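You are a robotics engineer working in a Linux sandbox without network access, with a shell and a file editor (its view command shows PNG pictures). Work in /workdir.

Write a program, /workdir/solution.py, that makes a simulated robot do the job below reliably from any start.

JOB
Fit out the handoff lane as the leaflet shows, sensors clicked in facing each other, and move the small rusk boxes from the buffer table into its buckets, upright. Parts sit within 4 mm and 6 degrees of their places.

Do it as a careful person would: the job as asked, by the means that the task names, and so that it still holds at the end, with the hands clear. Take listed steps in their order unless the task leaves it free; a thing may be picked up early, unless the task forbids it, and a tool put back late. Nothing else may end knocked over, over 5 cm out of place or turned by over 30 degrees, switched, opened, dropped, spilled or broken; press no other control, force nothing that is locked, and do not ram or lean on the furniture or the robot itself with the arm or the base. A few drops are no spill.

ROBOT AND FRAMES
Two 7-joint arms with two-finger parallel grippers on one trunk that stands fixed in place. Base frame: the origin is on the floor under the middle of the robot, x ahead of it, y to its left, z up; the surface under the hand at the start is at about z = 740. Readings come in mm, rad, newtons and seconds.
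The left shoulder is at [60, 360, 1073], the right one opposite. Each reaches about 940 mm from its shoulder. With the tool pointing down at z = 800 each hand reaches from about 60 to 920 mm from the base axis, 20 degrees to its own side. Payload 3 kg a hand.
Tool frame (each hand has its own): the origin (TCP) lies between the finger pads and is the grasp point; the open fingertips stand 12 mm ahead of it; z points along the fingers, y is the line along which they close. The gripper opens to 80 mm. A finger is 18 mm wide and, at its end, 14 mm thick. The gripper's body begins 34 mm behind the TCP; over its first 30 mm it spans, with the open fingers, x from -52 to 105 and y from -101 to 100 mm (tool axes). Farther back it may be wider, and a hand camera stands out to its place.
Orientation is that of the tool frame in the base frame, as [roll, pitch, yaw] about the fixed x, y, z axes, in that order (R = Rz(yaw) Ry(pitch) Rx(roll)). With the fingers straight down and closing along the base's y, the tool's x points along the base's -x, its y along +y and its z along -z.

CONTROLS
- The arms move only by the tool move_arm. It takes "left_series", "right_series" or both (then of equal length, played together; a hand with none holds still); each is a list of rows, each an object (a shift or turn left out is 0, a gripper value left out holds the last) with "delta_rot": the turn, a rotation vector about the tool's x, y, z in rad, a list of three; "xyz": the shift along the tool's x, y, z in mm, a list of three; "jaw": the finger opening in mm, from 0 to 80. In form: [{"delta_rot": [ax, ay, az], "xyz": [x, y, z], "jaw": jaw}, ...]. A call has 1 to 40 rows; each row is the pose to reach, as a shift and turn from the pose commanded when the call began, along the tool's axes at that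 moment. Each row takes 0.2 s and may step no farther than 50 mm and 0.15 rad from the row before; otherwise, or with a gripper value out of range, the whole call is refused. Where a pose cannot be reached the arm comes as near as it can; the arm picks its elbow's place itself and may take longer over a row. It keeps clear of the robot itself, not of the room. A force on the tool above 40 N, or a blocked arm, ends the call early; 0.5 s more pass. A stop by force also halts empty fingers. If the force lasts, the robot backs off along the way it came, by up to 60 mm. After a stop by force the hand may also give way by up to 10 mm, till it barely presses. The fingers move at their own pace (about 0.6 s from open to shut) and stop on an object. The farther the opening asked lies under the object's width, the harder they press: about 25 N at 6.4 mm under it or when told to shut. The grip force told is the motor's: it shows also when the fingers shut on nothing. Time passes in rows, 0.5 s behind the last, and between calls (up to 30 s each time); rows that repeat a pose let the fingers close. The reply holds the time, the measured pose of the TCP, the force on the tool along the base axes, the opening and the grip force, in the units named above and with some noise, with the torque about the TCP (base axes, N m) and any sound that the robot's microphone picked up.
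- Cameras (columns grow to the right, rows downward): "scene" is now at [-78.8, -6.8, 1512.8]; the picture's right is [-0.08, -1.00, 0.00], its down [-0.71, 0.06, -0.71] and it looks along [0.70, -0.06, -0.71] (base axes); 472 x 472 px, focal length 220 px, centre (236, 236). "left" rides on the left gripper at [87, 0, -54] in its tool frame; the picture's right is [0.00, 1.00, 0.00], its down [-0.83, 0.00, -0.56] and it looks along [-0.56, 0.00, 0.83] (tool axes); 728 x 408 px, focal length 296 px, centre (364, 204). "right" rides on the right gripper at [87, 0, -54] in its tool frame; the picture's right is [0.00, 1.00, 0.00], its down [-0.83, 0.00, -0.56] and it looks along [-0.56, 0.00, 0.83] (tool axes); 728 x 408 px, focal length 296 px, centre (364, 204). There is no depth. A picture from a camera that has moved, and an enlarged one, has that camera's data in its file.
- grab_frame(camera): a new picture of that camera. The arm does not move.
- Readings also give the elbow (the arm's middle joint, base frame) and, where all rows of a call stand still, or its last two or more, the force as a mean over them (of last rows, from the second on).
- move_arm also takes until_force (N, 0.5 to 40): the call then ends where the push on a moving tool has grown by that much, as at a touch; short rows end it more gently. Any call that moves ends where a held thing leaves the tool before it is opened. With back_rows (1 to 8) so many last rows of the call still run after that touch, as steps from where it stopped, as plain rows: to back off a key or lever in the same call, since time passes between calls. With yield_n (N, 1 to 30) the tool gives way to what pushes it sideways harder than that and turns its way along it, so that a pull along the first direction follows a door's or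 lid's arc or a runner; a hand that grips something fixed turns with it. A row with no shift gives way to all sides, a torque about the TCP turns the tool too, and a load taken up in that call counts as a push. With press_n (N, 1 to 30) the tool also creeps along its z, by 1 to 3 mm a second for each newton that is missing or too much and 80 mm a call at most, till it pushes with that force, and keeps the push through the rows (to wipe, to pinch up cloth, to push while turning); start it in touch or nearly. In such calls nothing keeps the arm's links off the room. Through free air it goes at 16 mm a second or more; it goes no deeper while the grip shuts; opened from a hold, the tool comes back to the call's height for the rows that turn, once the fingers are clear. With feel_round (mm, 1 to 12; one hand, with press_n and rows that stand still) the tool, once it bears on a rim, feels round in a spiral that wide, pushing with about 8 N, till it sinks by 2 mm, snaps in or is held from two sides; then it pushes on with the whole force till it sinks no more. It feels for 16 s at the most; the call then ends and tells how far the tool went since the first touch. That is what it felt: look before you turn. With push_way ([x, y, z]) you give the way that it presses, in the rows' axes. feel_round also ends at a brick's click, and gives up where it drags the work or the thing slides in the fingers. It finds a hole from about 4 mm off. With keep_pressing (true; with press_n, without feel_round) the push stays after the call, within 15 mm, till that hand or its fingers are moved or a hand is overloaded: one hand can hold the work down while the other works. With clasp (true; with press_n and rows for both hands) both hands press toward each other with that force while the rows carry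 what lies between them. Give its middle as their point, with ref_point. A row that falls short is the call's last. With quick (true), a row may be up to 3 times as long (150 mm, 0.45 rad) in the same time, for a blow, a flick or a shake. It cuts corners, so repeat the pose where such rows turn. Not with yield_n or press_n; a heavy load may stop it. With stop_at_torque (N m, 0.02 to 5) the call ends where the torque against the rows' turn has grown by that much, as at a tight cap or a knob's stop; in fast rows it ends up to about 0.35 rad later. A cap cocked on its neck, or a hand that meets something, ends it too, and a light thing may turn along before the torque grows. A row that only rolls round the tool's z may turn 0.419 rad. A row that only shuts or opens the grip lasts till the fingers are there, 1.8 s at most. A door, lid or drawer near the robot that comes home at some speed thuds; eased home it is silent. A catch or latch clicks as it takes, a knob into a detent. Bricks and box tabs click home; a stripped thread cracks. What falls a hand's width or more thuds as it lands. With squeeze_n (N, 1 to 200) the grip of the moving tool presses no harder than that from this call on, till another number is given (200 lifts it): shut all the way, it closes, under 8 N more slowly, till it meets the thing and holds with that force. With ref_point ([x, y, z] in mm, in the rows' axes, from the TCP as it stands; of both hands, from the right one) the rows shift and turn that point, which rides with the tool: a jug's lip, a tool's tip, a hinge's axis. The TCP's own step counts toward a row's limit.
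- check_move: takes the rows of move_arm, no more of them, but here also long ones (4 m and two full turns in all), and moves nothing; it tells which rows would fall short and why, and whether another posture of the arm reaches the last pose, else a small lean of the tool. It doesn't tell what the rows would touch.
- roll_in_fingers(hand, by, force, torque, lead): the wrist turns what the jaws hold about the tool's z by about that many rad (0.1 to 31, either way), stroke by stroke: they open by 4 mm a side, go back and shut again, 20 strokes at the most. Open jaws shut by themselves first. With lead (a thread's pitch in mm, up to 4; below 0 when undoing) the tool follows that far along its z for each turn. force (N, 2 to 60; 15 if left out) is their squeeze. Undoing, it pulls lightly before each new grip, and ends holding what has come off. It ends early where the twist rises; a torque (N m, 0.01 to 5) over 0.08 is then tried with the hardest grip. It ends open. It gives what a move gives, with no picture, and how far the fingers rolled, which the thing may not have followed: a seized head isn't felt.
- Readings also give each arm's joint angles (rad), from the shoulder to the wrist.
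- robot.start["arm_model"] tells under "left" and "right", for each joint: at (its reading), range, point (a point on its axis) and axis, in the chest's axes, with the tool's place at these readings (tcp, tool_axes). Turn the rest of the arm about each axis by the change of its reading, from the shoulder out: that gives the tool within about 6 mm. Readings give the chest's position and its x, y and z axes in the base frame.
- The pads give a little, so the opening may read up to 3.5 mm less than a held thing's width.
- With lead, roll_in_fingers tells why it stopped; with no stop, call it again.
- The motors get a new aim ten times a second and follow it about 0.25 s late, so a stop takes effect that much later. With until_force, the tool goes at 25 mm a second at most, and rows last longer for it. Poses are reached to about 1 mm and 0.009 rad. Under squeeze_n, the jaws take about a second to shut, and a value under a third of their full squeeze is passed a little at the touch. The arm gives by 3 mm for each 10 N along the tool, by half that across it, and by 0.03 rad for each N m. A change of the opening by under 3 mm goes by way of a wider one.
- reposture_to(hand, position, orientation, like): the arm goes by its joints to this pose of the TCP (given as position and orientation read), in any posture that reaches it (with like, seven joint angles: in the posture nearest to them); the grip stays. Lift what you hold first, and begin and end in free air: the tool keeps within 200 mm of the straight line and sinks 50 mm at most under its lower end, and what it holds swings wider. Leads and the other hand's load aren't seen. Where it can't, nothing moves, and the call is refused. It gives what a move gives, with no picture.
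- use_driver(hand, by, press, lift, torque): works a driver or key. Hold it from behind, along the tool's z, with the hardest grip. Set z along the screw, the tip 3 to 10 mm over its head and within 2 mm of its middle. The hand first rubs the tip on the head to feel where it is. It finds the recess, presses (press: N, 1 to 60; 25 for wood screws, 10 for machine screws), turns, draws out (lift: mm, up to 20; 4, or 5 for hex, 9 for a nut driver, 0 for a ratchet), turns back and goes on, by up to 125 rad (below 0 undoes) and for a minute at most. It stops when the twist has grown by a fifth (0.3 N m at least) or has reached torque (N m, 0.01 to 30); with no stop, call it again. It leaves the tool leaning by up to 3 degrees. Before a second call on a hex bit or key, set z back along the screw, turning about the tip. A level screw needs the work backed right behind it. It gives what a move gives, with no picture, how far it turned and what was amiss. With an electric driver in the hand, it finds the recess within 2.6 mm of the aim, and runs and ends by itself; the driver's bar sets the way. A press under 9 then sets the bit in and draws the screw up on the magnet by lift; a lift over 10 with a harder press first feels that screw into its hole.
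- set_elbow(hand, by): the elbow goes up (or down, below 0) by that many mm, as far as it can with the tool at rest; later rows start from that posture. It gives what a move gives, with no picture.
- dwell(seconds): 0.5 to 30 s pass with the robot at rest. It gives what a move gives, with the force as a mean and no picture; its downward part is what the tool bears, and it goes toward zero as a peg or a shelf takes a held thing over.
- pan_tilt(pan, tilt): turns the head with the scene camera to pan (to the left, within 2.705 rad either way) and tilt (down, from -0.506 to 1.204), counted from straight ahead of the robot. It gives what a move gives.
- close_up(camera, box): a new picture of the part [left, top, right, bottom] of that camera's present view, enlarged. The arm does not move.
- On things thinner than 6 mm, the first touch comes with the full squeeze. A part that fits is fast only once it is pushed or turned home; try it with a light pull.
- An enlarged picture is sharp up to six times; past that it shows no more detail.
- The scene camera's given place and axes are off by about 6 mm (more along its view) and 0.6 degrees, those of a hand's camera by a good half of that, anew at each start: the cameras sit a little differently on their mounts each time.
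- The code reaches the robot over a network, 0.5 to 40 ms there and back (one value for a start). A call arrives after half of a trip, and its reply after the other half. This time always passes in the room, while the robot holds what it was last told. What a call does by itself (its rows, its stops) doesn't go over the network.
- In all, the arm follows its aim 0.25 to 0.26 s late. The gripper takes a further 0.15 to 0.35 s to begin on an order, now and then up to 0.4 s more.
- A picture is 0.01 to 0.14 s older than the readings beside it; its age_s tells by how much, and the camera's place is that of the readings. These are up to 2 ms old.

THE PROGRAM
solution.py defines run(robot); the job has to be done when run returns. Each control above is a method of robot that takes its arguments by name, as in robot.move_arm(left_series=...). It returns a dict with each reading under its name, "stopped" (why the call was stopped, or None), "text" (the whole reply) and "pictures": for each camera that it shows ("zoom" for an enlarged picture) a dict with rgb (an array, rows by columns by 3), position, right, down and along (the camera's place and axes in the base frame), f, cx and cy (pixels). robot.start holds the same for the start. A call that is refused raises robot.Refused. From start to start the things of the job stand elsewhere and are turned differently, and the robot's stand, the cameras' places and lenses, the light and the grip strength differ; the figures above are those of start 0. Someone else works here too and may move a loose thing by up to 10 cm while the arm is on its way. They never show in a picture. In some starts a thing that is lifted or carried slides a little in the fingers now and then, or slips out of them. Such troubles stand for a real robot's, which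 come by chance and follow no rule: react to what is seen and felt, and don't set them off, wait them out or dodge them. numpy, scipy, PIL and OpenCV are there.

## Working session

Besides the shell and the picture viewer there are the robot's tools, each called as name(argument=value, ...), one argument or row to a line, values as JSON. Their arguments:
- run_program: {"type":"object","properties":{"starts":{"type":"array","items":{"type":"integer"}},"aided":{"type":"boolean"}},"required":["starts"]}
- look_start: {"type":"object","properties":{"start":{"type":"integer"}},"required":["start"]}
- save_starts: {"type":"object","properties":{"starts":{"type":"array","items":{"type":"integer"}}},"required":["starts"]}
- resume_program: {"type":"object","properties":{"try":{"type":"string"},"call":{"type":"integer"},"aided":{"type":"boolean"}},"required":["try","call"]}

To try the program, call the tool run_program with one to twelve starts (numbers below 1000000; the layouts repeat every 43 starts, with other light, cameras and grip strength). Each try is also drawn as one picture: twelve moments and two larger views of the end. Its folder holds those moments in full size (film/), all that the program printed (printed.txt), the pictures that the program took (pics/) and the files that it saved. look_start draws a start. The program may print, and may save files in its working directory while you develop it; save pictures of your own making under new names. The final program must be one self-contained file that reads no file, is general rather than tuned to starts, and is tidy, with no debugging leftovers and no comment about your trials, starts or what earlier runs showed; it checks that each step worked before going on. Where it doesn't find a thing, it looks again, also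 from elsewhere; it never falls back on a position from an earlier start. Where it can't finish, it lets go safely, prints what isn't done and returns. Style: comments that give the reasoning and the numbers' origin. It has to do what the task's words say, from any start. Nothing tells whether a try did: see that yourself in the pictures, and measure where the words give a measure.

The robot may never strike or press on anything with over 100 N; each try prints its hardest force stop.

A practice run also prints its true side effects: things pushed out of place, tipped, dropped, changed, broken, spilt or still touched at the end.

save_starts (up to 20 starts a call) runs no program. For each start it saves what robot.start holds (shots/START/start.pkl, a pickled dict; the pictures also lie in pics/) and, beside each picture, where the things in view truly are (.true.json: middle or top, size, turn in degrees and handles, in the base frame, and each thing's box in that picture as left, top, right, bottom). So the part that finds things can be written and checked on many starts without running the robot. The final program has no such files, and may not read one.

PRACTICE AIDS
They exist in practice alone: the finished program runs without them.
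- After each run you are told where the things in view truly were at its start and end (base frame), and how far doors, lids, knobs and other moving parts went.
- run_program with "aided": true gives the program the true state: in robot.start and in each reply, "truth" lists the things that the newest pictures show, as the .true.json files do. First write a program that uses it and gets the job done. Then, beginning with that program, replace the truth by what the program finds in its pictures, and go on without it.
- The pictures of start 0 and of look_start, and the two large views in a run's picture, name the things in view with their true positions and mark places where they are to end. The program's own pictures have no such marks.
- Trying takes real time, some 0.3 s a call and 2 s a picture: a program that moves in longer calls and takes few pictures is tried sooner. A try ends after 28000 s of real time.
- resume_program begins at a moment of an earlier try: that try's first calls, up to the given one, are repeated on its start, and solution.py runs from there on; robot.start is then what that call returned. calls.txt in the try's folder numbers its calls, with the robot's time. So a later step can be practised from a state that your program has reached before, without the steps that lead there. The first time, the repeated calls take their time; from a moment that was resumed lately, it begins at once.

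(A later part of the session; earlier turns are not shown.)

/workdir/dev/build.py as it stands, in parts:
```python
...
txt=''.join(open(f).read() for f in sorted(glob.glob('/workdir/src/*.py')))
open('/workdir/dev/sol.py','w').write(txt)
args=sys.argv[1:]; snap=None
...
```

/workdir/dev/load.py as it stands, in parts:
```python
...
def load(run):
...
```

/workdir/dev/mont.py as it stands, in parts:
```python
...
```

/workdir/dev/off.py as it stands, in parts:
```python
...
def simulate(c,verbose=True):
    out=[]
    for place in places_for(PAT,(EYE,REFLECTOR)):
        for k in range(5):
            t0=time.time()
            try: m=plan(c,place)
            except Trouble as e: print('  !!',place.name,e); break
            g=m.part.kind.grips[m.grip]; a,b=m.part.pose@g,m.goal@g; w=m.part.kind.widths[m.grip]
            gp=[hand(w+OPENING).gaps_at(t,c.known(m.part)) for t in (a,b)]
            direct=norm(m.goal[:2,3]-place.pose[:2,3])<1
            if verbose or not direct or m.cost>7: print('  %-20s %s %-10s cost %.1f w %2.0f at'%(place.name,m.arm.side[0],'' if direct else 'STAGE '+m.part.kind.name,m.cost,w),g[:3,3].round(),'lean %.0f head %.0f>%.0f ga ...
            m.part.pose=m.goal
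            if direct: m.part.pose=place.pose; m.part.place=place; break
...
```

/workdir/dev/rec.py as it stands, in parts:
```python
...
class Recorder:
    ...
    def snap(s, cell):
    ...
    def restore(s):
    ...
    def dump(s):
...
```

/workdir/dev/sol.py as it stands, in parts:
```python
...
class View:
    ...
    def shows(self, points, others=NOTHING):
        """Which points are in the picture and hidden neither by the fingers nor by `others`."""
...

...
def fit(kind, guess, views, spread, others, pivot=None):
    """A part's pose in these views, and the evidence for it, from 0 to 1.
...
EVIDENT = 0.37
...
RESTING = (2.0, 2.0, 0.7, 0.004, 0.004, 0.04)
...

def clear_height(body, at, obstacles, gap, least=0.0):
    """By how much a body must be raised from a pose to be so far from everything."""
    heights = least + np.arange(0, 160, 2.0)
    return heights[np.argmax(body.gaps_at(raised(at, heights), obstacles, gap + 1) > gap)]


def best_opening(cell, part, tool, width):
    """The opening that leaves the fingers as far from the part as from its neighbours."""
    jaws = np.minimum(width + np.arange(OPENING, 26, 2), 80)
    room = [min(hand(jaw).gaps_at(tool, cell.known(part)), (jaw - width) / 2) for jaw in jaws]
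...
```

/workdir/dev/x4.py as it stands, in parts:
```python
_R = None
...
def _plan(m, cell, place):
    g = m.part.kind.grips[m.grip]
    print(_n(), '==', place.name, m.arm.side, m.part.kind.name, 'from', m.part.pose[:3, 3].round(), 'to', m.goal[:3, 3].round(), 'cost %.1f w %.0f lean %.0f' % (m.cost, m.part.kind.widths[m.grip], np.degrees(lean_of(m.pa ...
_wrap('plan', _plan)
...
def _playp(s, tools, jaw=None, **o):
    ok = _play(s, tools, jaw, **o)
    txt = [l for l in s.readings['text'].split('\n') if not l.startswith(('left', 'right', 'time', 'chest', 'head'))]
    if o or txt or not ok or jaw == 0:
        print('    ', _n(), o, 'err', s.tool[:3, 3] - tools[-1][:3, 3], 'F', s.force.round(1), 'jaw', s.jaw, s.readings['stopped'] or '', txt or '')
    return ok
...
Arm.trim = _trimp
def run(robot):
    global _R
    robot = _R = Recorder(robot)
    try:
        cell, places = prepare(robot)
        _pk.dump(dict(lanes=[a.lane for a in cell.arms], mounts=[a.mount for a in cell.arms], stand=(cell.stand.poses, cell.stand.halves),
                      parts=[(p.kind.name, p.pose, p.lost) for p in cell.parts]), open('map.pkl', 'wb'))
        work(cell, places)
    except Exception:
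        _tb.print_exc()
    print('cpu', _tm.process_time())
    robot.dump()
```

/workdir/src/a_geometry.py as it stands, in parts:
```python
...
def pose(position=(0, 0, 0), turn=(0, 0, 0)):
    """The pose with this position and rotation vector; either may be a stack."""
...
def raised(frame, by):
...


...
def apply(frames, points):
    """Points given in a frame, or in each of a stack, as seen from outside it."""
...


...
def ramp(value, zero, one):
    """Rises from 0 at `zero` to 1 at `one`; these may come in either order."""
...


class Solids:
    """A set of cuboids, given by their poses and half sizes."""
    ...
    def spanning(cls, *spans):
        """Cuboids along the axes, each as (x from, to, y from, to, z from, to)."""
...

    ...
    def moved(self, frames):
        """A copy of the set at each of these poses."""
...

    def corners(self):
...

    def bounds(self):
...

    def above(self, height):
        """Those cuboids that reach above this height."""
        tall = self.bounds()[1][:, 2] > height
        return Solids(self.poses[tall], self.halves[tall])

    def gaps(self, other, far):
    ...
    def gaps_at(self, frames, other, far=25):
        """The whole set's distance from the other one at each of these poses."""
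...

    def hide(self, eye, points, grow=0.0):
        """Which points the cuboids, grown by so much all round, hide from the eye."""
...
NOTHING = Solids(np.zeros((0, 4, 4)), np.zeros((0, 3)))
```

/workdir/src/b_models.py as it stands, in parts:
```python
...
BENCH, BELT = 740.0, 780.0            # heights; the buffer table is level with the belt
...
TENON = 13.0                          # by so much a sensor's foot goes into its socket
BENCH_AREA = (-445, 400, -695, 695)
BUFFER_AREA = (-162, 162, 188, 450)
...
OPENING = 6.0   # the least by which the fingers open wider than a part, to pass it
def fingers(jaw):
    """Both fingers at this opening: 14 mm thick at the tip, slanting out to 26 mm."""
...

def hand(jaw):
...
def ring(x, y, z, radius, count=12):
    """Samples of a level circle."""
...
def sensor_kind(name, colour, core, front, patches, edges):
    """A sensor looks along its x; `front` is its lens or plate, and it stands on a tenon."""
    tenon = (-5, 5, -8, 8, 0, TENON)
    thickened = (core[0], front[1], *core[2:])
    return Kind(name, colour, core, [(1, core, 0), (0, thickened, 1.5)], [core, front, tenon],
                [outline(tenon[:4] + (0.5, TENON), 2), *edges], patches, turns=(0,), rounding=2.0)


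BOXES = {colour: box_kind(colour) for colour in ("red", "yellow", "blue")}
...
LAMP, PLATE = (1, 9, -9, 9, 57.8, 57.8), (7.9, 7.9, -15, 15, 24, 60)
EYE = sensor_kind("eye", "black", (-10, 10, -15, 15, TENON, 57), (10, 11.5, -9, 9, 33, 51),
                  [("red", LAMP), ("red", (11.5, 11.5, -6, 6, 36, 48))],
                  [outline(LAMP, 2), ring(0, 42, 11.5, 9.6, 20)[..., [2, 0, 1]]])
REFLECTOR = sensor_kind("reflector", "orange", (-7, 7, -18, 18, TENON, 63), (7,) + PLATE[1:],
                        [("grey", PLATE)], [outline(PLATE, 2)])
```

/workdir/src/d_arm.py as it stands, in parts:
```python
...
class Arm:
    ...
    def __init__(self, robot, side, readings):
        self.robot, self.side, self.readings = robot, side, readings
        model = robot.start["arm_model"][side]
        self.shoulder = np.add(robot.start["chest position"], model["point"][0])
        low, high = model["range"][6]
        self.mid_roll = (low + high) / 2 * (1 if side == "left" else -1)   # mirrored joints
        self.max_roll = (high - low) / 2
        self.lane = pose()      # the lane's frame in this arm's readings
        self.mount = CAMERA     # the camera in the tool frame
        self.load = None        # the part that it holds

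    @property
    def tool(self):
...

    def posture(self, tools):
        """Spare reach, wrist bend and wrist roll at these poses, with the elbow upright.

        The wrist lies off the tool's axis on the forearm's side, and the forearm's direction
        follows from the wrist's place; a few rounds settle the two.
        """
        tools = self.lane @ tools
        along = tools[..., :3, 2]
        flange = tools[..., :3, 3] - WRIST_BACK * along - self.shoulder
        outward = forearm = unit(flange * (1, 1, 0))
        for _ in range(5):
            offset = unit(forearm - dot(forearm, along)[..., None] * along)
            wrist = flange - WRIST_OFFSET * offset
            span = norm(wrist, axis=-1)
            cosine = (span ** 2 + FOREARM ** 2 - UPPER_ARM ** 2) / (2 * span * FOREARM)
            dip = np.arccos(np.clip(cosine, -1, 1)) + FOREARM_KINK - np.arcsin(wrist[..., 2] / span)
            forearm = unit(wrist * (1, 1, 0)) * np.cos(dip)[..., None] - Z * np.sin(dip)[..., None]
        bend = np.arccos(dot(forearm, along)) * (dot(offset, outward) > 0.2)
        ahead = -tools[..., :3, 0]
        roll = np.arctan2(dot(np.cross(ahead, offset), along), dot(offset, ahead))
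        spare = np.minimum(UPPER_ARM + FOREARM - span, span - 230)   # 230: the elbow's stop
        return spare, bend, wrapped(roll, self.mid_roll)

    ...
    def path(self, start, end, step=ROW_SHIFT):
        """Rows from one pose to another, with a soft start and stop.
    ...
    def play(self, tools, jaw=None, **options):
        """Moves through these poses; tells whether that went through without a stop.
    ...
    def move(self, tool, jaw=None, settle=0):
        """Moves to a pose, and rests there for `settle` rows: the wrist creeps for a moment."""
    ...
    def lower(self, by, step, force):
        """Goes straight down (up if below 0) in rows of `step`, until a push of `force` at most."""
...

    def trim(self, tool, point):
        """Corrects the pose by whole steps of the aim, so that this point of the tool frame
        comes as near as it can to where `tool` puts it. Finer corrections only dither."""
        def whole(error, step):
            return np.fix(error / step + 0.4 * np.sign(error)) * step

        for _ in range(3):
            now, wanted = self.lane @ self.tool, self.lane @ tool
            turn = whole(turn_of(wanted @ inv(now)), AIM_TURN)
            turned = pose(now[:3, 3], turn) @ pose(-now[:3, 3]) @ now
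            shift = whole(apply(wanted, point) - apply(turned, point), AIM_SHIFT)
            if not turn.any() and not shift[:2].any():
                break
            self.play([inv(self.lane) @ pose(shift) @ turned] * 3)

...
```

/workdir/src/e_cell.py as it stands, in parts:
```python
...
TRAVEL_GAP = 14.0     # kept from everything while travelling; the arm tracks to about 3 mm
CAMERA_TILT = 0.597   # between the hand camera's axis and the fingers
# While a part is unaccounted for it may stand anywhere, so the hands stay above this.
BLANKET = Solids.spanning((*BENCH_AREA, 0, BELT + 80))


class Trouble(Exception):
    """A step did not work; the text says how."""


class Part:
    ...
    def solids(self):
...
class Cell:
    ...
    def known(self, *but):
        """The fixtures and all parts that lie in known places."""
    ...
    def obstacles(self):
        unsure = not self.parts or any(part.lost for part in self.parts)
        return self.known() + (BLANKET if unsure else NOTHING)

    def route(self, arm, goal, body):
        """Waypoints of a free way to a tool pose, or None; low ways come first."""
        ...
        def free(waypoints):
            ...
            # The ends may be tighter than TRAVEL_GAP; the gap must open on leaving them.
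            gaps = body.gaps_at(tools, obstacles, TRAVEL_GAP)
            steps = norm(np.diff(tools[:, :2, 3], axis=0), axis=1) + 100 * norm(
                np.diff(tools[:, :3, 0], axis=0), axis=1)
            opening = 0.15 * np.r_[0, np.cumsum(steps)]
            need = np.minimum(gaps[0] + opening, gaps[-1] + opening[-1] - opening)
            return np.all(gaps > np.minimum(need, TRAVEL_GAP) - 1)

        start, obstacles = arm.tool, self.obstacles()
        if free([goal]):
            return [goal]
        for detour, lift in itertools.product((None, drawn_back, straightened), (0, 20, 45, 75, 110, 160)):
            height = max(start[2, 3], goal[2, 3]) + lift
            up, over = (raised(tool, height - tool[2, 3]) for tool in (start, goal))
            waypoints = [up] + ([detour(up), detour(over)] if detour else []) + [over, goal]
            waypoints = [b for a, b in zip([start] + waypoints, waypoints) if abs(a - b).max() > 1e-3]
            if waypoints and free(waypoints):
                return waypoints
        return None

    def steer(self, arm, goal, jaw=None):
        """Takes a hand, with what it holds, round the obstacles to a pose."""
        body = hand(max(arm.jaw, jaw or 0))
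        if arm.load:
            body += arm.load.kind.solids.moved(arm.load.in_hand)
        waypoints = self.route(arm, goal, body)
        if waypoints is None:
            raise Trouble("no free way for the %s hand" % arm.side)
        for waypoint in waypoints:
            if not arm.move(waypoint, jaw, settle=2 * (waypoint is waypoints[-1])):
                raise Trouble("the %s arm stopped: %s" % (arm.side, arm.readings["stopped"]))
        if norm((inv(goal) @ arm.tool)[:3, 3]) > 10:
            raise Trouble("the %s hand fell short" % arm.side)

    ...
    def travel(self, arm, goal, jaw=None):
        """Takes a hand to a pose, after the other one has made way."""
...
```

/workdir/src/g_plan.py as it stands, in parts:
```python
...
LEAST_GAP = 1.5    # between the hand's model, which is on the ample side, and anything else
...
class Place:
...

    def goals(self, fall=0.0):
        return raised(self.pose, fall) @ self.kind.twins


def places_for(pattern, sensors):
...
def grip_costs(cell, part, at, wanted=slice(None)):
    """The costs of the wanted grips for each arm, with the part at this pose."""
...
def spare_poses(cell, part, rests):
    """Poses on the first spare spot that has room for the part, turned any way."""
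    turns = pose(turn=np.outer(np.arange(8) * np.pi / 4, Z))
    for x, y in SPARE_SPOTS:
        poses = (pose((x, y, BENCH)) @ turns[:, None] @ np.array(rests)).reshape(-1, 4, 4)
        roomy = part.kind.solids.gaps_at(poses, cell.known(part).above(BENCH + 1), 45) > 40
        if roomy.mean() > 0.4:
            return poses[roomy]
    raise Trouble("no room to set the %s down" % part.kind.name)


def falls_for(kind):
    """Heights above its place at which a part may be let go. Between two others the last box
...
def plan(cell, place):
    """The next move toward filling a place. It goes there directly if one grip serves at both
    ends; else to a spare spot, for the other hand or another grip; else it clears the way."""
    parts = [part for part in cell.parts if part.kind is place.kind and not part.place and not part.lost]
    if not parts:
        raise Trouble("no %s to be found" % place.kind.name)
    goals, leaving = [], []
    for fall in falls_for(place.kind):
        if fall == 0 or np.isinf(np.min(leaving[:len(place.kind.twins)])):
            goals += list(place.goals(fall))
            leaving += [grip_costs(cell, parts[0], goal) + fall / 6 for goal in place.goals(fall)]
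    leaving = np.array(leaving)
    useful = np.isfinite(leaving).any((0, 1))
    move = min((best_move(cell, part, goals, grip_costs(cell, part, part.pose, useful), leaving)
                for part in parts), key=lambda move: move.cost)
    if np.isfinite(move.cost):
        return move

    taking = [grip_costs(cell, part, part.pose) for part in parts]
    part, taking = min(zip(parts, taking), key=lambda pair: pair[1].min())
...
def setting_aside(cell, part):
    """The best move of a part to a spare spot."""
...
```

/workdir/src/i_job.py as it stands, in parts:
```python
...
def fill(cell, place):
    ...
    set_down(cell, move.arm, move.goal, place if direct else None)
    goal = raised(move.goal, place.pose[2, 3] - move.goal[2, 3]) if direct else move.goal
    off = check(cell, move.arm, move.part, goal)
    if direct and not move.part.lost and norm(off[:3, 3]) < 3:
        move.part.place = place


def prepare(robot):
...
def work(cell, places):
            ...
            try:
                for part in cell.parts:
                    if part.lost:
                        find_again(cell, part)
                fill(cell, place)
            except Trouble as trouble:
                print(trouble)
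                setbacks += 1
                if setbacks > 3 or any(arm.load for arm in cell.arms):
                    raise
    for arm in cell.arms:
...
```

View /tmp/m1.png

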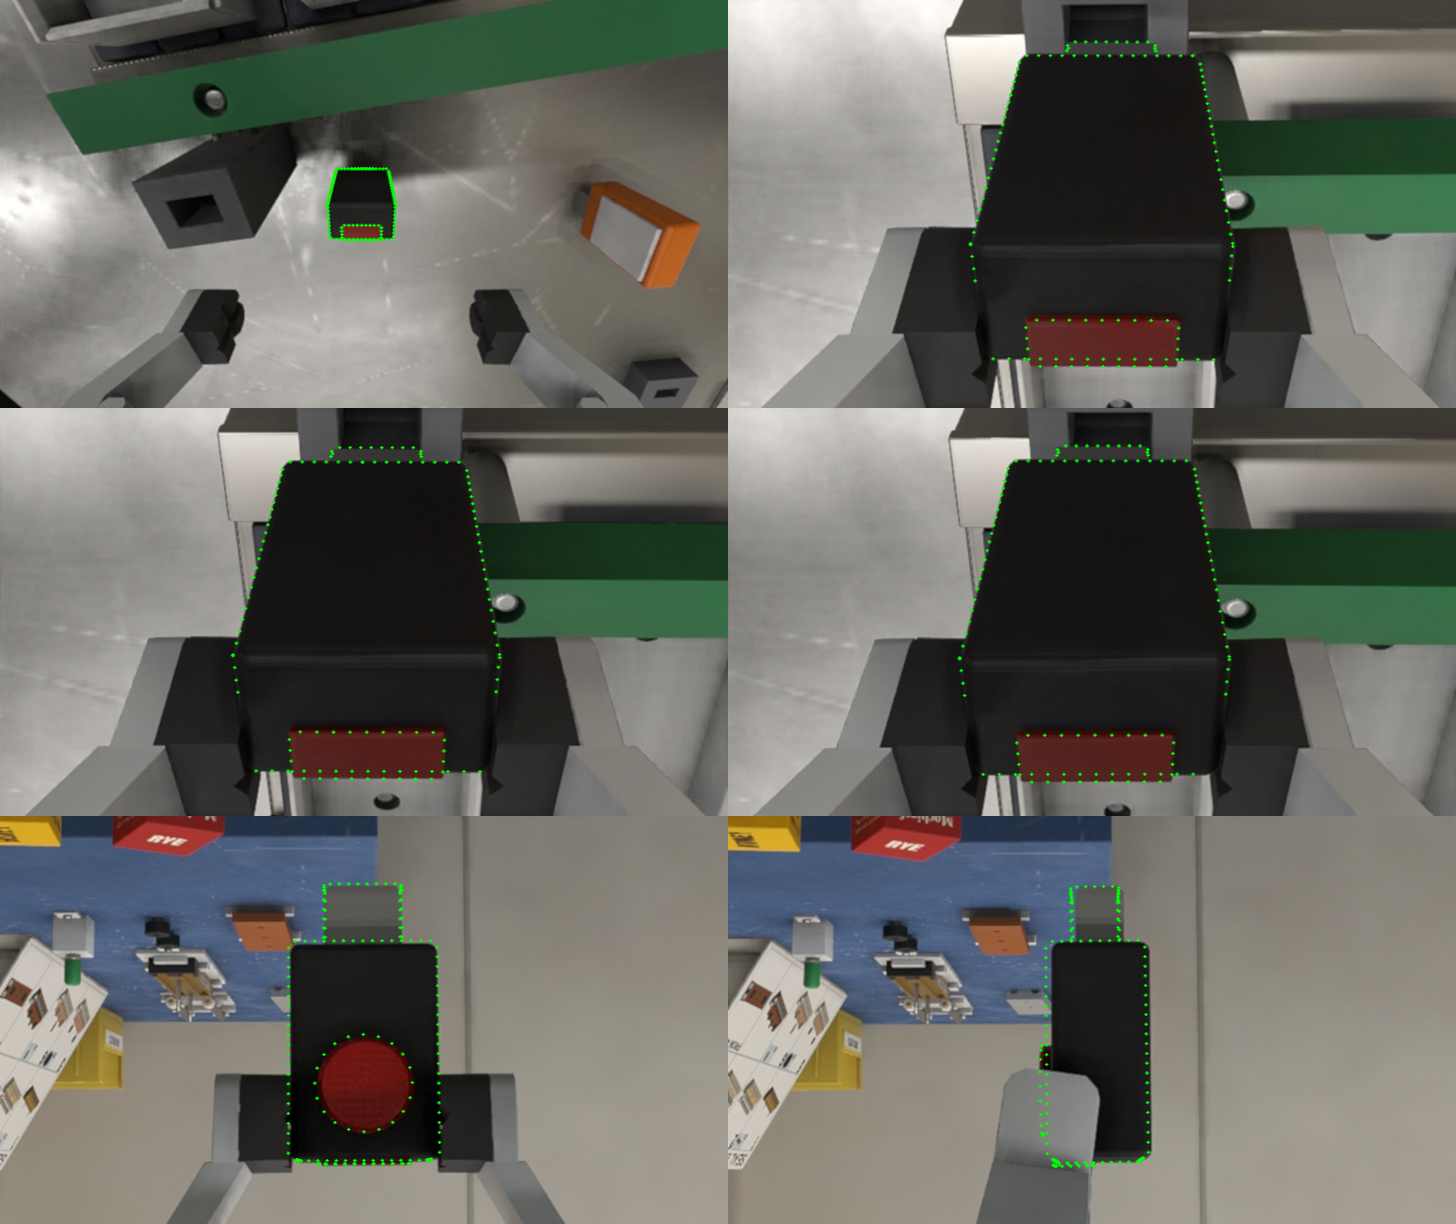

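```bash
cd /workdir && python - <<'EOF'
s=open('src/b_models.py').read()
s=s.replace('(-10, 10, -15, 15, TENON, 57), (10, 11.5, -9, 9, 33, 51)','(-9.85, 9.85, -14.85, 14.85, TENON, 57), (9, 11.5, -9, 9, 33, 52)')
s=s.replace('ring(0, 42, 11.5, 9.6, 20)','ring(0, 42.4, 11.5, 9.3, 20)')
s=s.replace('(-7, 7, -18, 18, TENON, 63), (7,) + PLATE[1:]','(-6.85, 6.85, -17.85, 17.85, TENON, 63), (6,) + PLATE[1:]')
s=s.replace('rounding=2.0','rounding=1.8')
open('src/b_models.py','w').write(s)
EOF
python dev/build.py; ls runs/003_start0/pics/*.png runs/004_start0/pics/*.png | tr '\n' ' '; python dev/mont.py /tmp/m1.png 3 0.8 1 $(ls runs/004_start0/pics/*zoom.png | head -9)
```

```text
runs/003_start0/pics/000_left.png runs/003_start0/pics/000_right.png runs/003_start0/pics/000_scene.png runs/003_start0/pics/002_right.png runs/003_start0/pics/004_right.png runs/003_start0/pics/005_zoom.png runs/003_start0/pics/008_right.png runs/003_start0/pics/010_right.png runs/003_start0/pics/011_zoom.png runs/003_start0/pics/014_right.png runs/003_start0/pics/017_left.png runs/003_start0/pics/018_zoom.png runs/003_start0/pics/019_zoom.png runs/004_start0/pics/000_left.png runs/004_start0/pics/000_right.png runs/004_start0/pics/000_scene.png runs/004_start0/pics/002_right.png runs/004_start0/pics/003_zoom.png runs/004_start0/pics/004_zoom.png runs/004_start0/pics/005_zoom.png runs/004_start0/pics/006_zoom.png runs/004_start0/pics/007_zoom.png runs/004_start0/pics/008_zoom.png runs/004_start0/pics/009_zoom.png runs/004_start0/pics/011_right.png runs/004_start0/pics/012_zoom.png runs/004_start0/pics/013_zoom.png runs/004_start0/pics/016_right.png runs/004_start0/pics/017_zoom.png runs/004_start0/pics/018_zoom.png runs/004_start0/pics/021_right.png runs/004_start0/pics/022_zoom.png runs/004_start0/pics/023_zoom.png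 
```

View /tmp/m1.png

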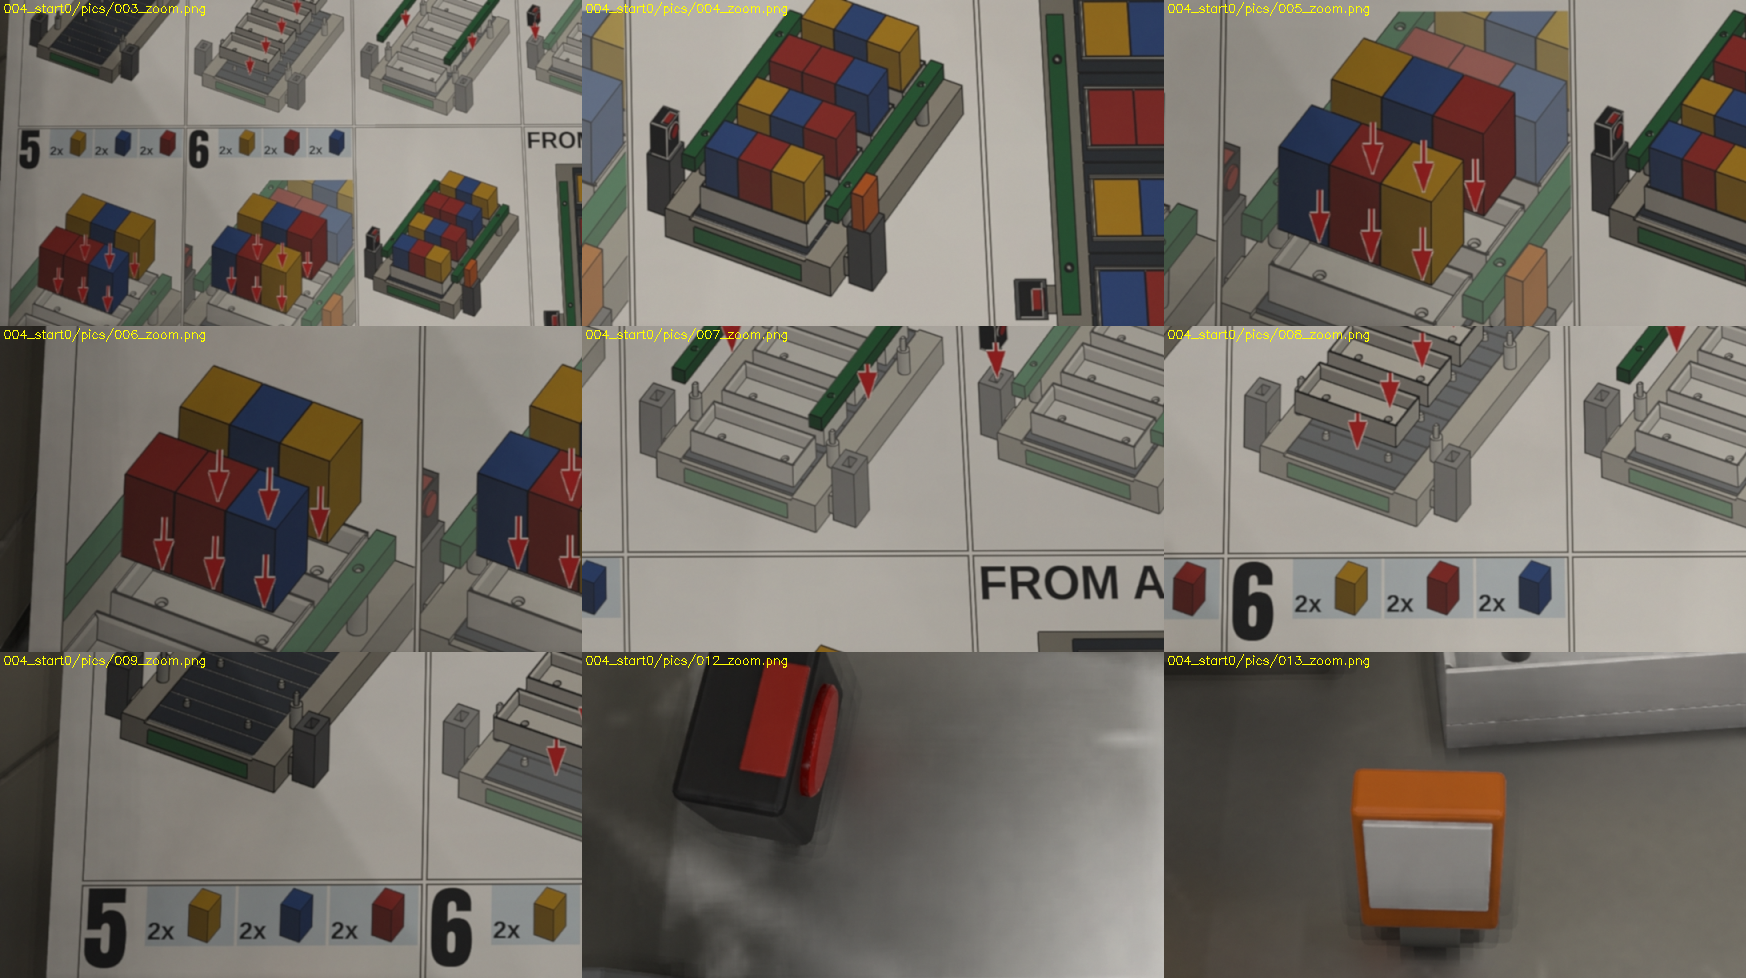

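```bash
cd /workdir && tail -22 src/b_models.py && python - <<'EOF'
import pickle
log=pickle.load(open('/workdir/runs/013_start0/log.pkl','rb'))
for i in (204,212): print(log[i][2]['text'],'\n',[k for k in log[i][2]],'\n')
log=pickle.load(open('/workdir/runs/014_start0/log.pkl','rb'))
print([(i,l[0],round(l[2].get('wall',0),1),l[2].get('time')) for i,l in enumerate(log) if i>190])
EOF
```

```text
    core = (-130, 130, -8, 8, 0, 20)
    holes = [(90, 0, 20), (-90, 0, 20)]
    return Kind("rail", "green", core, [(1, core, 0)],
                edges=[ring(*hole, 3.5, 20) for hole in holes], marks=holes)


def sensor_kind(name, colour, core, front, patches, edges):
    """A sensor looks along its x; `front` is its lens or plate, and it stands on a tenon."""
    tenon = (-5, 5, -8, 8, 0, TENON)
    thickened = (core[0], front[1], *core[2:])
    return Kind(name, colour, core, [(1, core, 0), (0, thickened, 1.5)], [core, front, tenon],
                [outline(tenon[:4] + (0.5, TENON), 2), *edges], patches, turns=(0,), rounding=1.8)


BOXES = {colour: box_kind(colour) for colour in ("red", "yellow", "blue")}
BUCKET, RAIL = bucket_kind(), rail_kind()
LAMP, PLATE = (1, 9, -9, 9, 57.8, 57.8), (7.9, 7.9, -15, 15, 24, 60)
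EYE = sensor_kind("eye", "black", (-9.85, 9.85, -14.85, 14.85, TENON, 57), (9, 11.5, -9, 9, 33, 52),
                  [("red", LAMP), ("red", (11.5, 11.5, -6, 6, 36, 48))],
                  [outline(LAMP, 2), ring(0, 42.4, 11.5, 9.3, 20)[..., [2, 0, 1]]])
REFLECTOR = sensor_kind("reflector", "orange", (-6.85, 6.85, -17.85, 17.85, TENON, 63), (6,) + PLATE[1:],
                        [("grey", PLATE)], [outline(PLATE, 2)])
time: 337.3
left_position: [547.6, 115.6, 872.6]
left_orientation: [-3.136, -0.103, 1.571]
left_contact_force: [1.0, -0.1, 0.6]
left_moment: [0.01, -0.02, 0.01]
left_grip_width: 29.7
left_grasp_force: 24.7
left_joint angles: [0.199, 0.333, 0.281, 2.194, -0.283, 0.7, -0.88]
left_elbow: [230.4, 302.6, 1344.4]
right_position: [428.8, -487.9, 1064.0]
right_orientation: [-3.138, 0.004, -3.141]
right_contact_force: [0.7, 0.0, -0.1]
right_moment: [-0.03, -0.01, 0.01]
right_grip_width: 79.7
right_grasp_force: 0.0
right_joint angles: [2.047, 0.627, -2.443, 2.553, 0.429, 1.127, -0.688]
right_elbow: [45.8, -214.6, 1366.2]
left joints allow a turn about the tool's z of: [3.142, -3.142]
chest position: [-0.1, -0.0, 1072.8]
chest axes: [[1.0, 0.0, 0.0], [0.0, 1.0, 0.0], [0.0, 0.0, 1.0]]
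head pan, tilt: [-0.08, 0.785]
stopped in row 6 (left hand): the force on the tool changed by as much as was asked; the commanded pose now lies on the row's line, as far along as the tool got 
 ['stopped', 'text', 'time', 'left_position', 'left_orientation', 'left_contact_force', 'left_moment', 'left_grip_width', 'left_grasp_force', 'left_joint angles', 'left_elbow', 'right_position', 'right_orientation', 'right_contact_force', 'right_moment', 'right_grip_width', 'right_grasp_force', 'right_joint angles', 'right_elbow', "left joints allow a turn about the tool's z of", 'chest position', 'chest axes', 'head pan, tilt', 'stopped in row 6 (left hand)', 'pictures'] 

time: 347.0
left_position: [548.7, 115.2, 871.9]
left_orientation: [-3.141, -0.118, 1.571]
left_contact_force: [-2.3, -2.0, 16.8]
left_mean force: [-3.38, -0.36, 15.57]
left_moment: [0.14, 0.07, 0.03]
left_grip_width: 29.5
left_grasp_force: 24.7
left_joint angles: [0.209, 0.339, 0.274, 2.183, -0.304, 0.709, -0.86]
left_elbow: [230.3, 300.2, 1344.4]
right_position: [428.4, -488.0, 1064.2]
right_orientation: [-3.138, 0.004, -3.141]
right_contact_force: [0.1, 0.3, 0.4]
right_mean force: [-0.17, -0.04, 0.09]
right_moment: [0.04, 0.0, 0.0]
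right_grip_width: 79.7
right_grasp_force: 0.0
right_joint angles: [2.047, 0.627, -2.443, 2.553, 0.429, 1.127, -0.688]
right_elbow: [45.8, -214.6, 1366.2]
left joints allow a turn about the tool's z of: [3.142, -3.84]
chest position: [-0.5, -0.1, 1072.8]
chest axes: [[1.0, 0.0, 0.0004], [0.0, 1.0, 0.0001], [-0.0004, -0.0001, 1.0]]
head pan, tilt: [-0.08, 0.785] 
 ['stopped', 'text', 'time', 'left_position', 'left_orientation', 'left_contact_force', 'left_mean force', 'left_moment', 'left_grip_width', 'left_grasp_force', 'left_joint angles', 'left_elbow', 'right_position', 'right_orientation', 'right_contact_force', 'right_mean force', 'right_moment', 'right_grip_width', 'right_grasp_force', 'right_joint angles', 'right_elbow', "left joints allow a turn about the tool's z of", 'chest position', 'chest axes', 'head pan, tilt', 'pictures'] 

[(191, 'move_arm', 5.1, 312.9), (192, 'move_arm', 9.7, 317.4), (193, 'grab_frame', 11.5, None), (194, 'move_arm', 13.7, 319.1), (195, 'move_arm', 16.8, 322.1), (196, 'move_arm', 19.3, 323.8), (197, 'move_arm', 21.7, 325.1), (198, 'move_arm', 25.6, 327.1), (199, 'move_arm', 30.4, 329.6), (200, 'close_up', 31.9, None), (201, 'move_arm', 42.0, 334.6), (202, 'close_up', 44.3, None), (203, 'move_arm', 52.0, 338.5), (204, 'close_up', 53.6, None), (205, 'close_up', 55.1, None), (206, 'move_arm', 63.4, 345.0), (207, 'close_up', 64.7, None), (208, 'close_up', 65.5, None), (209, 'move_arm', 70.4, 350.1), (210, 'move_arm', 75.1, 353.2), (211, 'move_arm', 79.2, 355.6), (212, 'move_arm', 83.4, 358.3), (213, 'move_arm', 85.3, 359.9), (214, 'move_arm', 86.6, 361.3), (215, 'move_arm', 87.9, 362.6), (216, 'move_arm', 89.3, 364.4), (217, 'move_arm', 94.1, 369.2), (218, 'move_arm', 97.8, 373.0), (219, 'grab_frame', 99.7, None)]
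```

```bash
cd /workdir && python - <<'EOF'
s=open('src/a_geometry.py').read()
s=s.replace('''    def above(self, height):
        """Those cuboids that reach above this height."""
        tall = self.bounds()[1][:, 2] > height
        return Solids(self.poses[tall], self.halves[tall])
''','''    def ending(self, low, high):
        """Those cuboids whose tops lie between these heights."""
        tops = self.bounds()[1][:, 2]
        chosen = (tops > low) & (tops < high)
        return Solids(self.poses[chosen], self.halves[chosen])
''')
open('src/a_geometry.py','w').write(s)

s=open('src/d_arm.py').read()
s=s.replace('''        self.load = None        # the part that it holds
''','''        self.load = None        # the part that it holds
        self.held_at = 0.0      # the opening at which it gripped that part
''')
s=s.replace('''    def posture(self, tools):''','''    def body(self, jaw=0.0):
        """The hand, at least so wide open, and its load, in the tool frame."""
        load = self.load.kind.solids.moved(self.load.in_hand) if self.load else NOTHING
        return hand(max(jaw, self.jaw)) + load

    def posture(self, tools):''')
s=s.replace('''    def trim(self, tool, point):''','''    def press(self, force, **options):
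        """Presses straight down with this force; tells whether a click was heard."""
        tool = self.tool
        self.play([tool] * 6, press_n=force, push_way=(-tool[2, :3]).tolist(), **options)
        return "click" in self.readings["text"]

    def trim(self, tool, point):''')
open('src/d_arm.py','w').write(s)

s=open('src/e_cell.py').read()
s=s.replace('''# While a part is unaccounted for it may stand anywhere, so the hands stay above this.
BLANKET = Solids.spanning((*BENCH_AREA, 0, BELT + 80))
''','''# Someone may have moved any loose part, so the hands travel above the tallest that can be
# there; while one is unaccounted for, above a box standing in a bucket.
LOOSE_ROOM = Solids.spanning((*BENCH_AREA, 0, BENCH + 63), (*BUFFER_AREA, 0, BELT + 75))
LOST_ROOM = Solids.spanning((*BENCH_AREA, 0, BELT + 85))
''')
s=s.replace('''        return self.known() + (BLANKET if unsure else NOTHING)
''','''        return self.known() + (LOST_ROOM if unsure else LOOSE_ROOM)

    def hover(self, body, tool, least=0.0):
        """The lowest pose above this one, by `least` or more, from which a body can travel."""
        return raised(tool, clear_height(body, tool, self.obstacles(), TRAVEL_GAP, least))
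''')
s=s.replace('''class Trouble(Exception):''','''def clear_height(body, at, obstacles, gap, least=0.0):
    """By how much a body must be raised from a pose to pass so far over what stands on the
    bench. The machine and the leaflet, which end above 1000, are passed by the side."""
    heights = least + np.arange(0, 240, 2.0)
    clear = body.gaps_at(raised(at, heights), obstacles.ending(0, 1000), gap + 1) > gap
    return heights[clear.argmax()]


class Trouble(Exception):''')
s=s.replace('''        body = hand(max(arm.jaw, jaw or 0))
        if arm.load:
            body += arm.load.kind.solids.moved(arm.load.in_hand)
        waypoints = self.route(arm, goal, body)
''','''        waypoints = self.route(arm, goal, arm.body(jaw or 0))
''')
s=s.replace('''        start, obstacles = arm.tool, self.obstacles()
        if free([goal]):
            return [goal]
''','''        start, obstacles = self.hover(body, arm.tool), self.obstacles()
        rise = [start] if start[2, 3] > arm.tool[2, 3] + 3 else []
        if free([goal]):
            return rise + [goal]
''')
s=s.replace('''            if waypoints and free(waypoints):
                return waypoints
''','''            if waypoints and free(waypoints):
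                return rise * (waypoints[0] is not up) + waypoints
''')
open('src/e_cell.py','w').write(s)

s=open('src/g_plan.py').read()
s=s.replace(".above(BENCH + 1)",".ending(BENCH + 1, np.inf)")
s=s.replace('''
    def goals(self, fall=0.0):
        return raised(self.pose, fall) @ self.kind.twins
''','''        self.goals = at @ kind.twins
''')
s=s.replace('''            goals += list(place.goals(fall))
            leaving += [grip_costs(cell, parts[0], goal) + fall / 6 for goal in place.goals(fall)]
''','''            goals += list(place.goals)
            leaving += [grip_costs(cell, parts[0], goal) + fall / 6 for goal in raised(place.goals, fall)]
''')
s=s.replace('''    goals, leaving = [], []
''','''    for part in cell.parts:
        in_the_way = not part.place and not part.lost and part.solids.gaps_at(
            pose(), place.kind.solids.moved(raised(place.pose, np.arange(0, 100, 20))), 2) < 1
        if in_the_way and part in parts:
            parts = [part]
        elif in_the_way:
            return setting_aside(cell, part)
    goals, leaving = [], []
''')
open('src/g_plan.py','w').write(s)
EOF
cat > src/h_handle.py <<'EOF'


# ------------------------------------------------------------------ taking and setting

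TOUCH = 5.0   # a push that tells a touch: ten times the force reading's noise
# How far a part may have slid in the fingers, in the tool frame; the pads keep it from
# shifting across them and from turning about any other axis than their own.
IN_HAND = np.array([3.0, 0.7, 3.0, 0.015, 0.08, 0.015])


def best_opening(cell, part, tool, width):
    """The opening that leaves the fingers as far from the part as from its neighbours."""
    jaws = np.minimum(width + np.arange(OPENING, 26, 2), 80)
    room = [min(hand(jaw).gaps_at(tool, cell.known(part)), (jaw - width) / 2) for jaw in jaws]
    return jaws[np.argmax(room)], max(room)


def review(cell, view, middle):
    """Measures anew the loose parts near a point that a view shows well, and marks those
    that are no longer there as lost."""
    for part in cell.parts:
        if part.lost or part.place or part.solids.gaps(Solids(pose(middle), np.ones(3)), 200).min() > 130:
            continue
        points = apply(part.pose, part.kind.paint[0][1])
        facing = ~part.solids.hide(view.eye, points, -0.4)
        if view.shows(points, cell.known(part))[facing].mean() > 0.5:
            at, evidence = fit(part.kind, part.pose, [view], RESTING, cell.known(part))
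            part.pose, part.lost = (at, False) if evidence > EVIDENT else (part.pose, True)


def take(cell, move):
    """Looks at a part from just above, as it may have been moved, then grips and lifts it."""
    arm, part = move.arm, move.part
    grip, width = part.kind.grips[move.grip], part.kind.widths[move.grip]
    tool = part.pose @ grip
    cell.travel(arm, cell.hover(hand(80), tool, 55), jaw=80)
    review(cell, arm.view(), tool[:3, 3])
    if any(other.lost for other in cell.parts):
        raise Trouble("a part is not where it was")
    tool = part.pose @ grip
    jaw, room = best_opening(cell, part, tool, width)
    if room < LEAST_GAP / 2:
        raise Trouble("no room for the fingers at the %s" % part.kind.name)
    arm.move(raised(tool, clear_height(hand(80), tool, cell.known(), 6, least=30)), jaw, settle=2)
    if not arm.lower(arm.tool[2, 3] - tool[2, 3], 4, TOUCH):
        part.lost = True
        raise Trouble("the fingers met something on the way to the %s" % part.kind.name)
    arm.grip(0)
    if not max(width - 5, 1) < arm.jaw < width + 2.5:   # the pads give by up to 3.5 mm
        arm.grip(jaw)
        part.lost = True
        raise Trouble("the fingers did not close on the %s" % part.kind.name)
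    arm.load, arm.held_at, part.in_hand = part, arm.jaw, inv(arm.tool) @ part.pose
    if not arm.lower(-20, 5, 3 * TOUCH):
        raise Trouble("the %s does not come up" % part.kind.name)


def measure_load(cell, arm):
    """Measures how the part sits in the fingers."""
    part, tool = arm.load, arm.tool
    view = arm.view(part.kind.solids.moved(tool @ part.in_hand).corners().reshape(-1, 3))
    at, evidence = fit(part.kind, tool @ part.in_hand, [view], IN_HAND, cell.known(), pivot=tool)
    if evidence < EVIDENT:
        raise Trouble("the %s is not in the fingers as it was" % part.kind.name)
    part.in_hand = inv(tool) @ at


def height_over(arm, goal):
    return (arm.tool @ arm.load.in_hand)[2, 3] - goal[2, 3]


def line_up(cell, arm, goal):
    """Brings the load over a pose, measures it there, and lines it up so low that it would
    just clear the rims if it were 5 mm off sideways."""
    part = arm.load
    ample = Solids(part.kind.solids.poses, part.kind.solids.halves + (5, 5, 0))
    entry = raised(goal, clear_height(ample, goal, cell.known(), 1.5))
    cell.travel(arm, cell.hover(arm.body(), entry @ inv(part.in_hand)))
    measure_load(cell, arm)
    if not arm.move(entry @ inv(part.in_hand), settle=2):
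        raise Trouble("the %s arm stopped: %s" % (arm.side, arm.readings["stopped"]))
    arm.trim(entry @ inv(part.in_hand), part.in_hand[:3, 3])


def least_fall(cell, arm, goal):
    """How far above the goal the load must be let go, as it now sits in the fingers."""
    falls = np.arange(max(falls_for(arm.load.kind)) + 1)
    tools = raised(goal, falls) @ inv(arm.load.in_hand)
    gaps = hand(arm.held_at + OPENING).gaps_at(tools, cell.known(), 2 * LEAST_GAP)
    if gaps.max() < 0:
        raise Trouble("the %s has slid too far in the fingers" % arm.load.kind.name)
    return falls[np.argmax(gaps >= min(gaps.max(), LEAST_GAP) - 0.5)]


def click_in(arm, goal):
    """Presses a sensor home, and tries with a light pull whether it is fast."""
    for force in (15, 25):
        arm.press(force)
        arm.lower(-8, 0.5, TOUCH)
        if height_over(arm, goal) < 2:
            return True
    return False


def let_go(cell, arm):
    """Opens the fingers and takes them straight up."""
    part, tool = arm.load, arm.tool
    part.pose = tool @ part.in_hand
    jaw, _ = best_opening(cell, part, tool, arm.held_at)
    arm.grip(jaw)
    arm.load = part.in_hand = None
    arm.lower(-12, 3, 3 * TOUCH)
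    arm.move(cell.hover(hand(80), tool, 55))
    arm.move(arm.tool, jaw=80, settle=2)


def set_down(cell, arm, goal, place=None):
    """Brings the part in the hand to a pose, under a force guard, and lets go."""
    kind = arm.load.kind
    lead_in = place.lead_in if place else np.zeros(3)
    fitting = place is not None and kind not in BOXES.values()
    for _ in range(3):
        line_up(cell, arm, pose(lead_in) @ goal)
        end = raised(goal, least_fall(cell, arm, goal))
        # Slowly over the rim and at the end, as a stop takes effect 0.25 s late.
        height = height_over(arm, end)
        depths = np.r_[np.arange(1.5, min(height - 1, 7), 1.5), np.arange(9, height - 2, 3.5),
                       height + np.array([-1, 0, 1])]
        rows = pose(-np.outer(ramp(depths, 8, 18), lead_in) - np.outer(depths, Z)) @ arm.tool
        arm.play(rows, until_force=TOUCH * (1 + fitting))
        if fitting and height_over(arm, end) > height - 5:
            arm.press(10, feel_round=3)
        elif fitting and height_over(arm, end) > 1.5:
            arm.press(10)
        if place and place.clicks and height_over(arm, end) < height - 5:
            click_in(arm, goal)
        if height_over(arm, end) < 2:
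            let_go(cell, arm)
            return
        arm.lower(height_over(arm, end) - height, 3, 4 * TOUCH)
    raise Trouble("the %s does not go in" % kind.name)


def check(cell, arm, part, goal):
    """Looks at a part that was just let go, and tells how far it is from the goal."""
    at, evidence = fit(part.kind, goal, [arm.view()], (1.5, 1.5, 1.5, 0.015, 0.015, 0.02), cell.known(part))
    part.pose, part.lost = (at, False) if evidence > EVIDENT else (goal, True)
    return inv(goal) @ at
EOF
python - <<'EOF'
s=open('/workdir/src/i_job.py').read()
s=s.replace('''    goal = raised(move.goal, place.pose[2, 3] - move.goal[2, 3]) if direct else move.goal
    off = check(cell, move.arm, move.part, goal)
''','''    off = check(cell, move.arm, move.part, move.goal)
''')
open('/workdir/src/i_job.py','w').write(s)
s=open('/workdir/dev/x4.py').read()
s=s.replace("    g = m.part.kind.grips[m.grip]\n","    g = m.part.kind.grips[m.grip]; _R.snap(cell)\n")
s=s.replace("txt = [l for l in s.readings['text'].split('\\n') if not l.startswith(('left', 'right', 'time', 'chest', 'head'))]","txt = [l[:200] for l in s.readings['text'].split('\\n') if not l.startswith(('left_', 'right_', 'left joints', 'right joints', 'time', 'chest', 'head'))]; txt = [l.replace('the force on the tool changed by as much as was asked; the commanded pose now lies on the row\\'s line, as far along as the tool got', 'touch') for l in txt]")
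s=s.replace("o, 'err'","{k: v for k, v in o.items() if k != 'push_way'}, 'err'").replace("s.jaw, s.readings['stopped'] or '', txt or '')","s.jaw, txt or '', 'z %.1f' % (s.tool @ s.load.in_hand)[2, 3] if s.load else '')")
s=s[:s.index("def run(robot):")]+'''def run(robot):
    global _R
    robot = _R = Recorder(robot)
    try:
        cell, places = robot.restore() if _SNAP else prepare(robot)
        robot.snap(cell)
        work(cell, places)
    except Exception:
        _tb.print_exc()
    robot.dump()
'''
open('/workdir/dev/x4.py','w').write(s)
import sys; sys.path.insert(0,'/workdir/dev')
import pickle, numpy as np
sn=pickle.load(open('/workdir/runs/013_start0/snaps.pkl','rb')); m=pickle.load(open('/workdir/runs/013_start0/map.pkl','rb'))
P=sn[190]['parts']
a=P[4][1].copy(); a[2,3]+=18; a[0,3]-=1.5; a[1,3]+=1; P[4]=('rail',a,False,None)
b=[p for n,p,l in m['parts'] if n=='rail' and p[1,3]<-420][0]; P[5]=('rail',b,False,None)
pickle.dump(sn,open('/workdir/runs/013_start0/snaps.pkl','wb'))
EOF
sed -i 's/(m.goal\[2,3\]-place.pose\[2,3\])\*direct/0/' dev/off.py
python dev/build.py --resume 013_start0 190 dev/rec.py dev/x4.py && python dev/off.py 1 013_start0
```

```text
snapshot of call 190
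013_start0 [665.   0.]
  bucket 1             r            cost 4.8 w  2 at [  0. -64.  30.] lean 15 head 114>-0 gaps 16.4 4.9 fall 0  0.7s
  bucket 2             r            cost 1.6 w  2 at [-28.   0.  27.] lean 0 head 95>90 gaps 15.0 15.0 fall 0  0.9s
  bucket 3             l            cost 1.7 w  2 at [28.  5. 27.] lean 7 head -124>-90 gaps 14.2 13.9 fall 0  0.9s
  bucket 4             r            cost 1.9 w  2 at [28. -5. 27.] lean 15 head 75>90 gaps 13.5 13.1 fall 0  1.0s
  left rail            r            cost 4.8 w 16 at [35.  0. 20.] lean 8 head -3>-0 gaps 5.0 7.9 fall 0  0.3s
  right rail           r            cost 3.4 w 16 at [-20.   0.  20.] lean 0 head 1>-0 gaps 8.2 9.0 fall 0  0.3s
  eye                  l            cost 4.1 w 30 at [10.  0. 51.] lean 8 head -99>-90 gaps 5.4 11.1 fall 0  0.6s
  reflector            r            cost 2.7 w 15 at [ 1.  4. 49.] lean 0 head 88>-0 gaps 8.5 10.0 fall 0  0.4s
  right box of row 1   l            cost 1.6 w 40 at [ 5.  0. 69.] lean 15 head -33>-0 gaps 15.1 9.9 fall 0  0.7s
  left box of row 1    l            cost 2.6 w 40 at [18.  0. 69.] lean 0 head -6>-0 gaps 9.2 10.0 fall 0  0.7s
  middle box of row 1  l            cost 6.4 w 40 at [14.  0. 75.] lean 7 head -157>-0 gaps 10.3 -13.1 fall 0  3.4s
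  right box of row 2   r            cost 0.4 w 40 at [ 0.  0. 65.] lean 0 head 10>-0 gaps 14.9 9.0 fall 0  0.8s
  left box of row 2    l            cost 0.8 w 40 at [ 0.  0. 65.] lean 0 head -48>-0 gaps 8.4 9.0 fall 0  0.9s
  middle box of row 2  l            cost 2.9 w 48 at [ 0.  0. 75.] lean 0 head -92>-90 gaps 25.0 6.0 fall 0  0.9s
  right box of row 3   l            cost 0.4 w 40 at [ 0.  0. 65.] lean 0 head -1>-0 gaps 24.1 9.0 fall 0  0.8s
  left box of row 3    l            cost 0.4 w 40 at [ 0.  0. 65.] lean 0 head 4>-0 gaps 25.0 9.0 fall 0  1.0s
  middle box of row 3  l            cost 2.6 w 48 at [ 0.  0. 75.] lean 0 head -92>-90 gaps 25.0 6.0 fall 0  1.0s
  right box of row 4   l            cost 0.6 w 40 at [ 0.  0. 69.] lean 7 head -46>-0 gaps 17.4 11.9 fall 0  1.0s
  left box of row 4    l            cost 0.6 w 40 at [ 0.  0. 65.] lean 0 head -1>-0 gaps 25.0 9.0 fall 0  0.9s
  middle box of row 4  l            cost 3.0 w 48 at [ 0.  0. 75.] lean 8 head -30>-90 gaps 25.0 6.0 fall 0  1.1s
```

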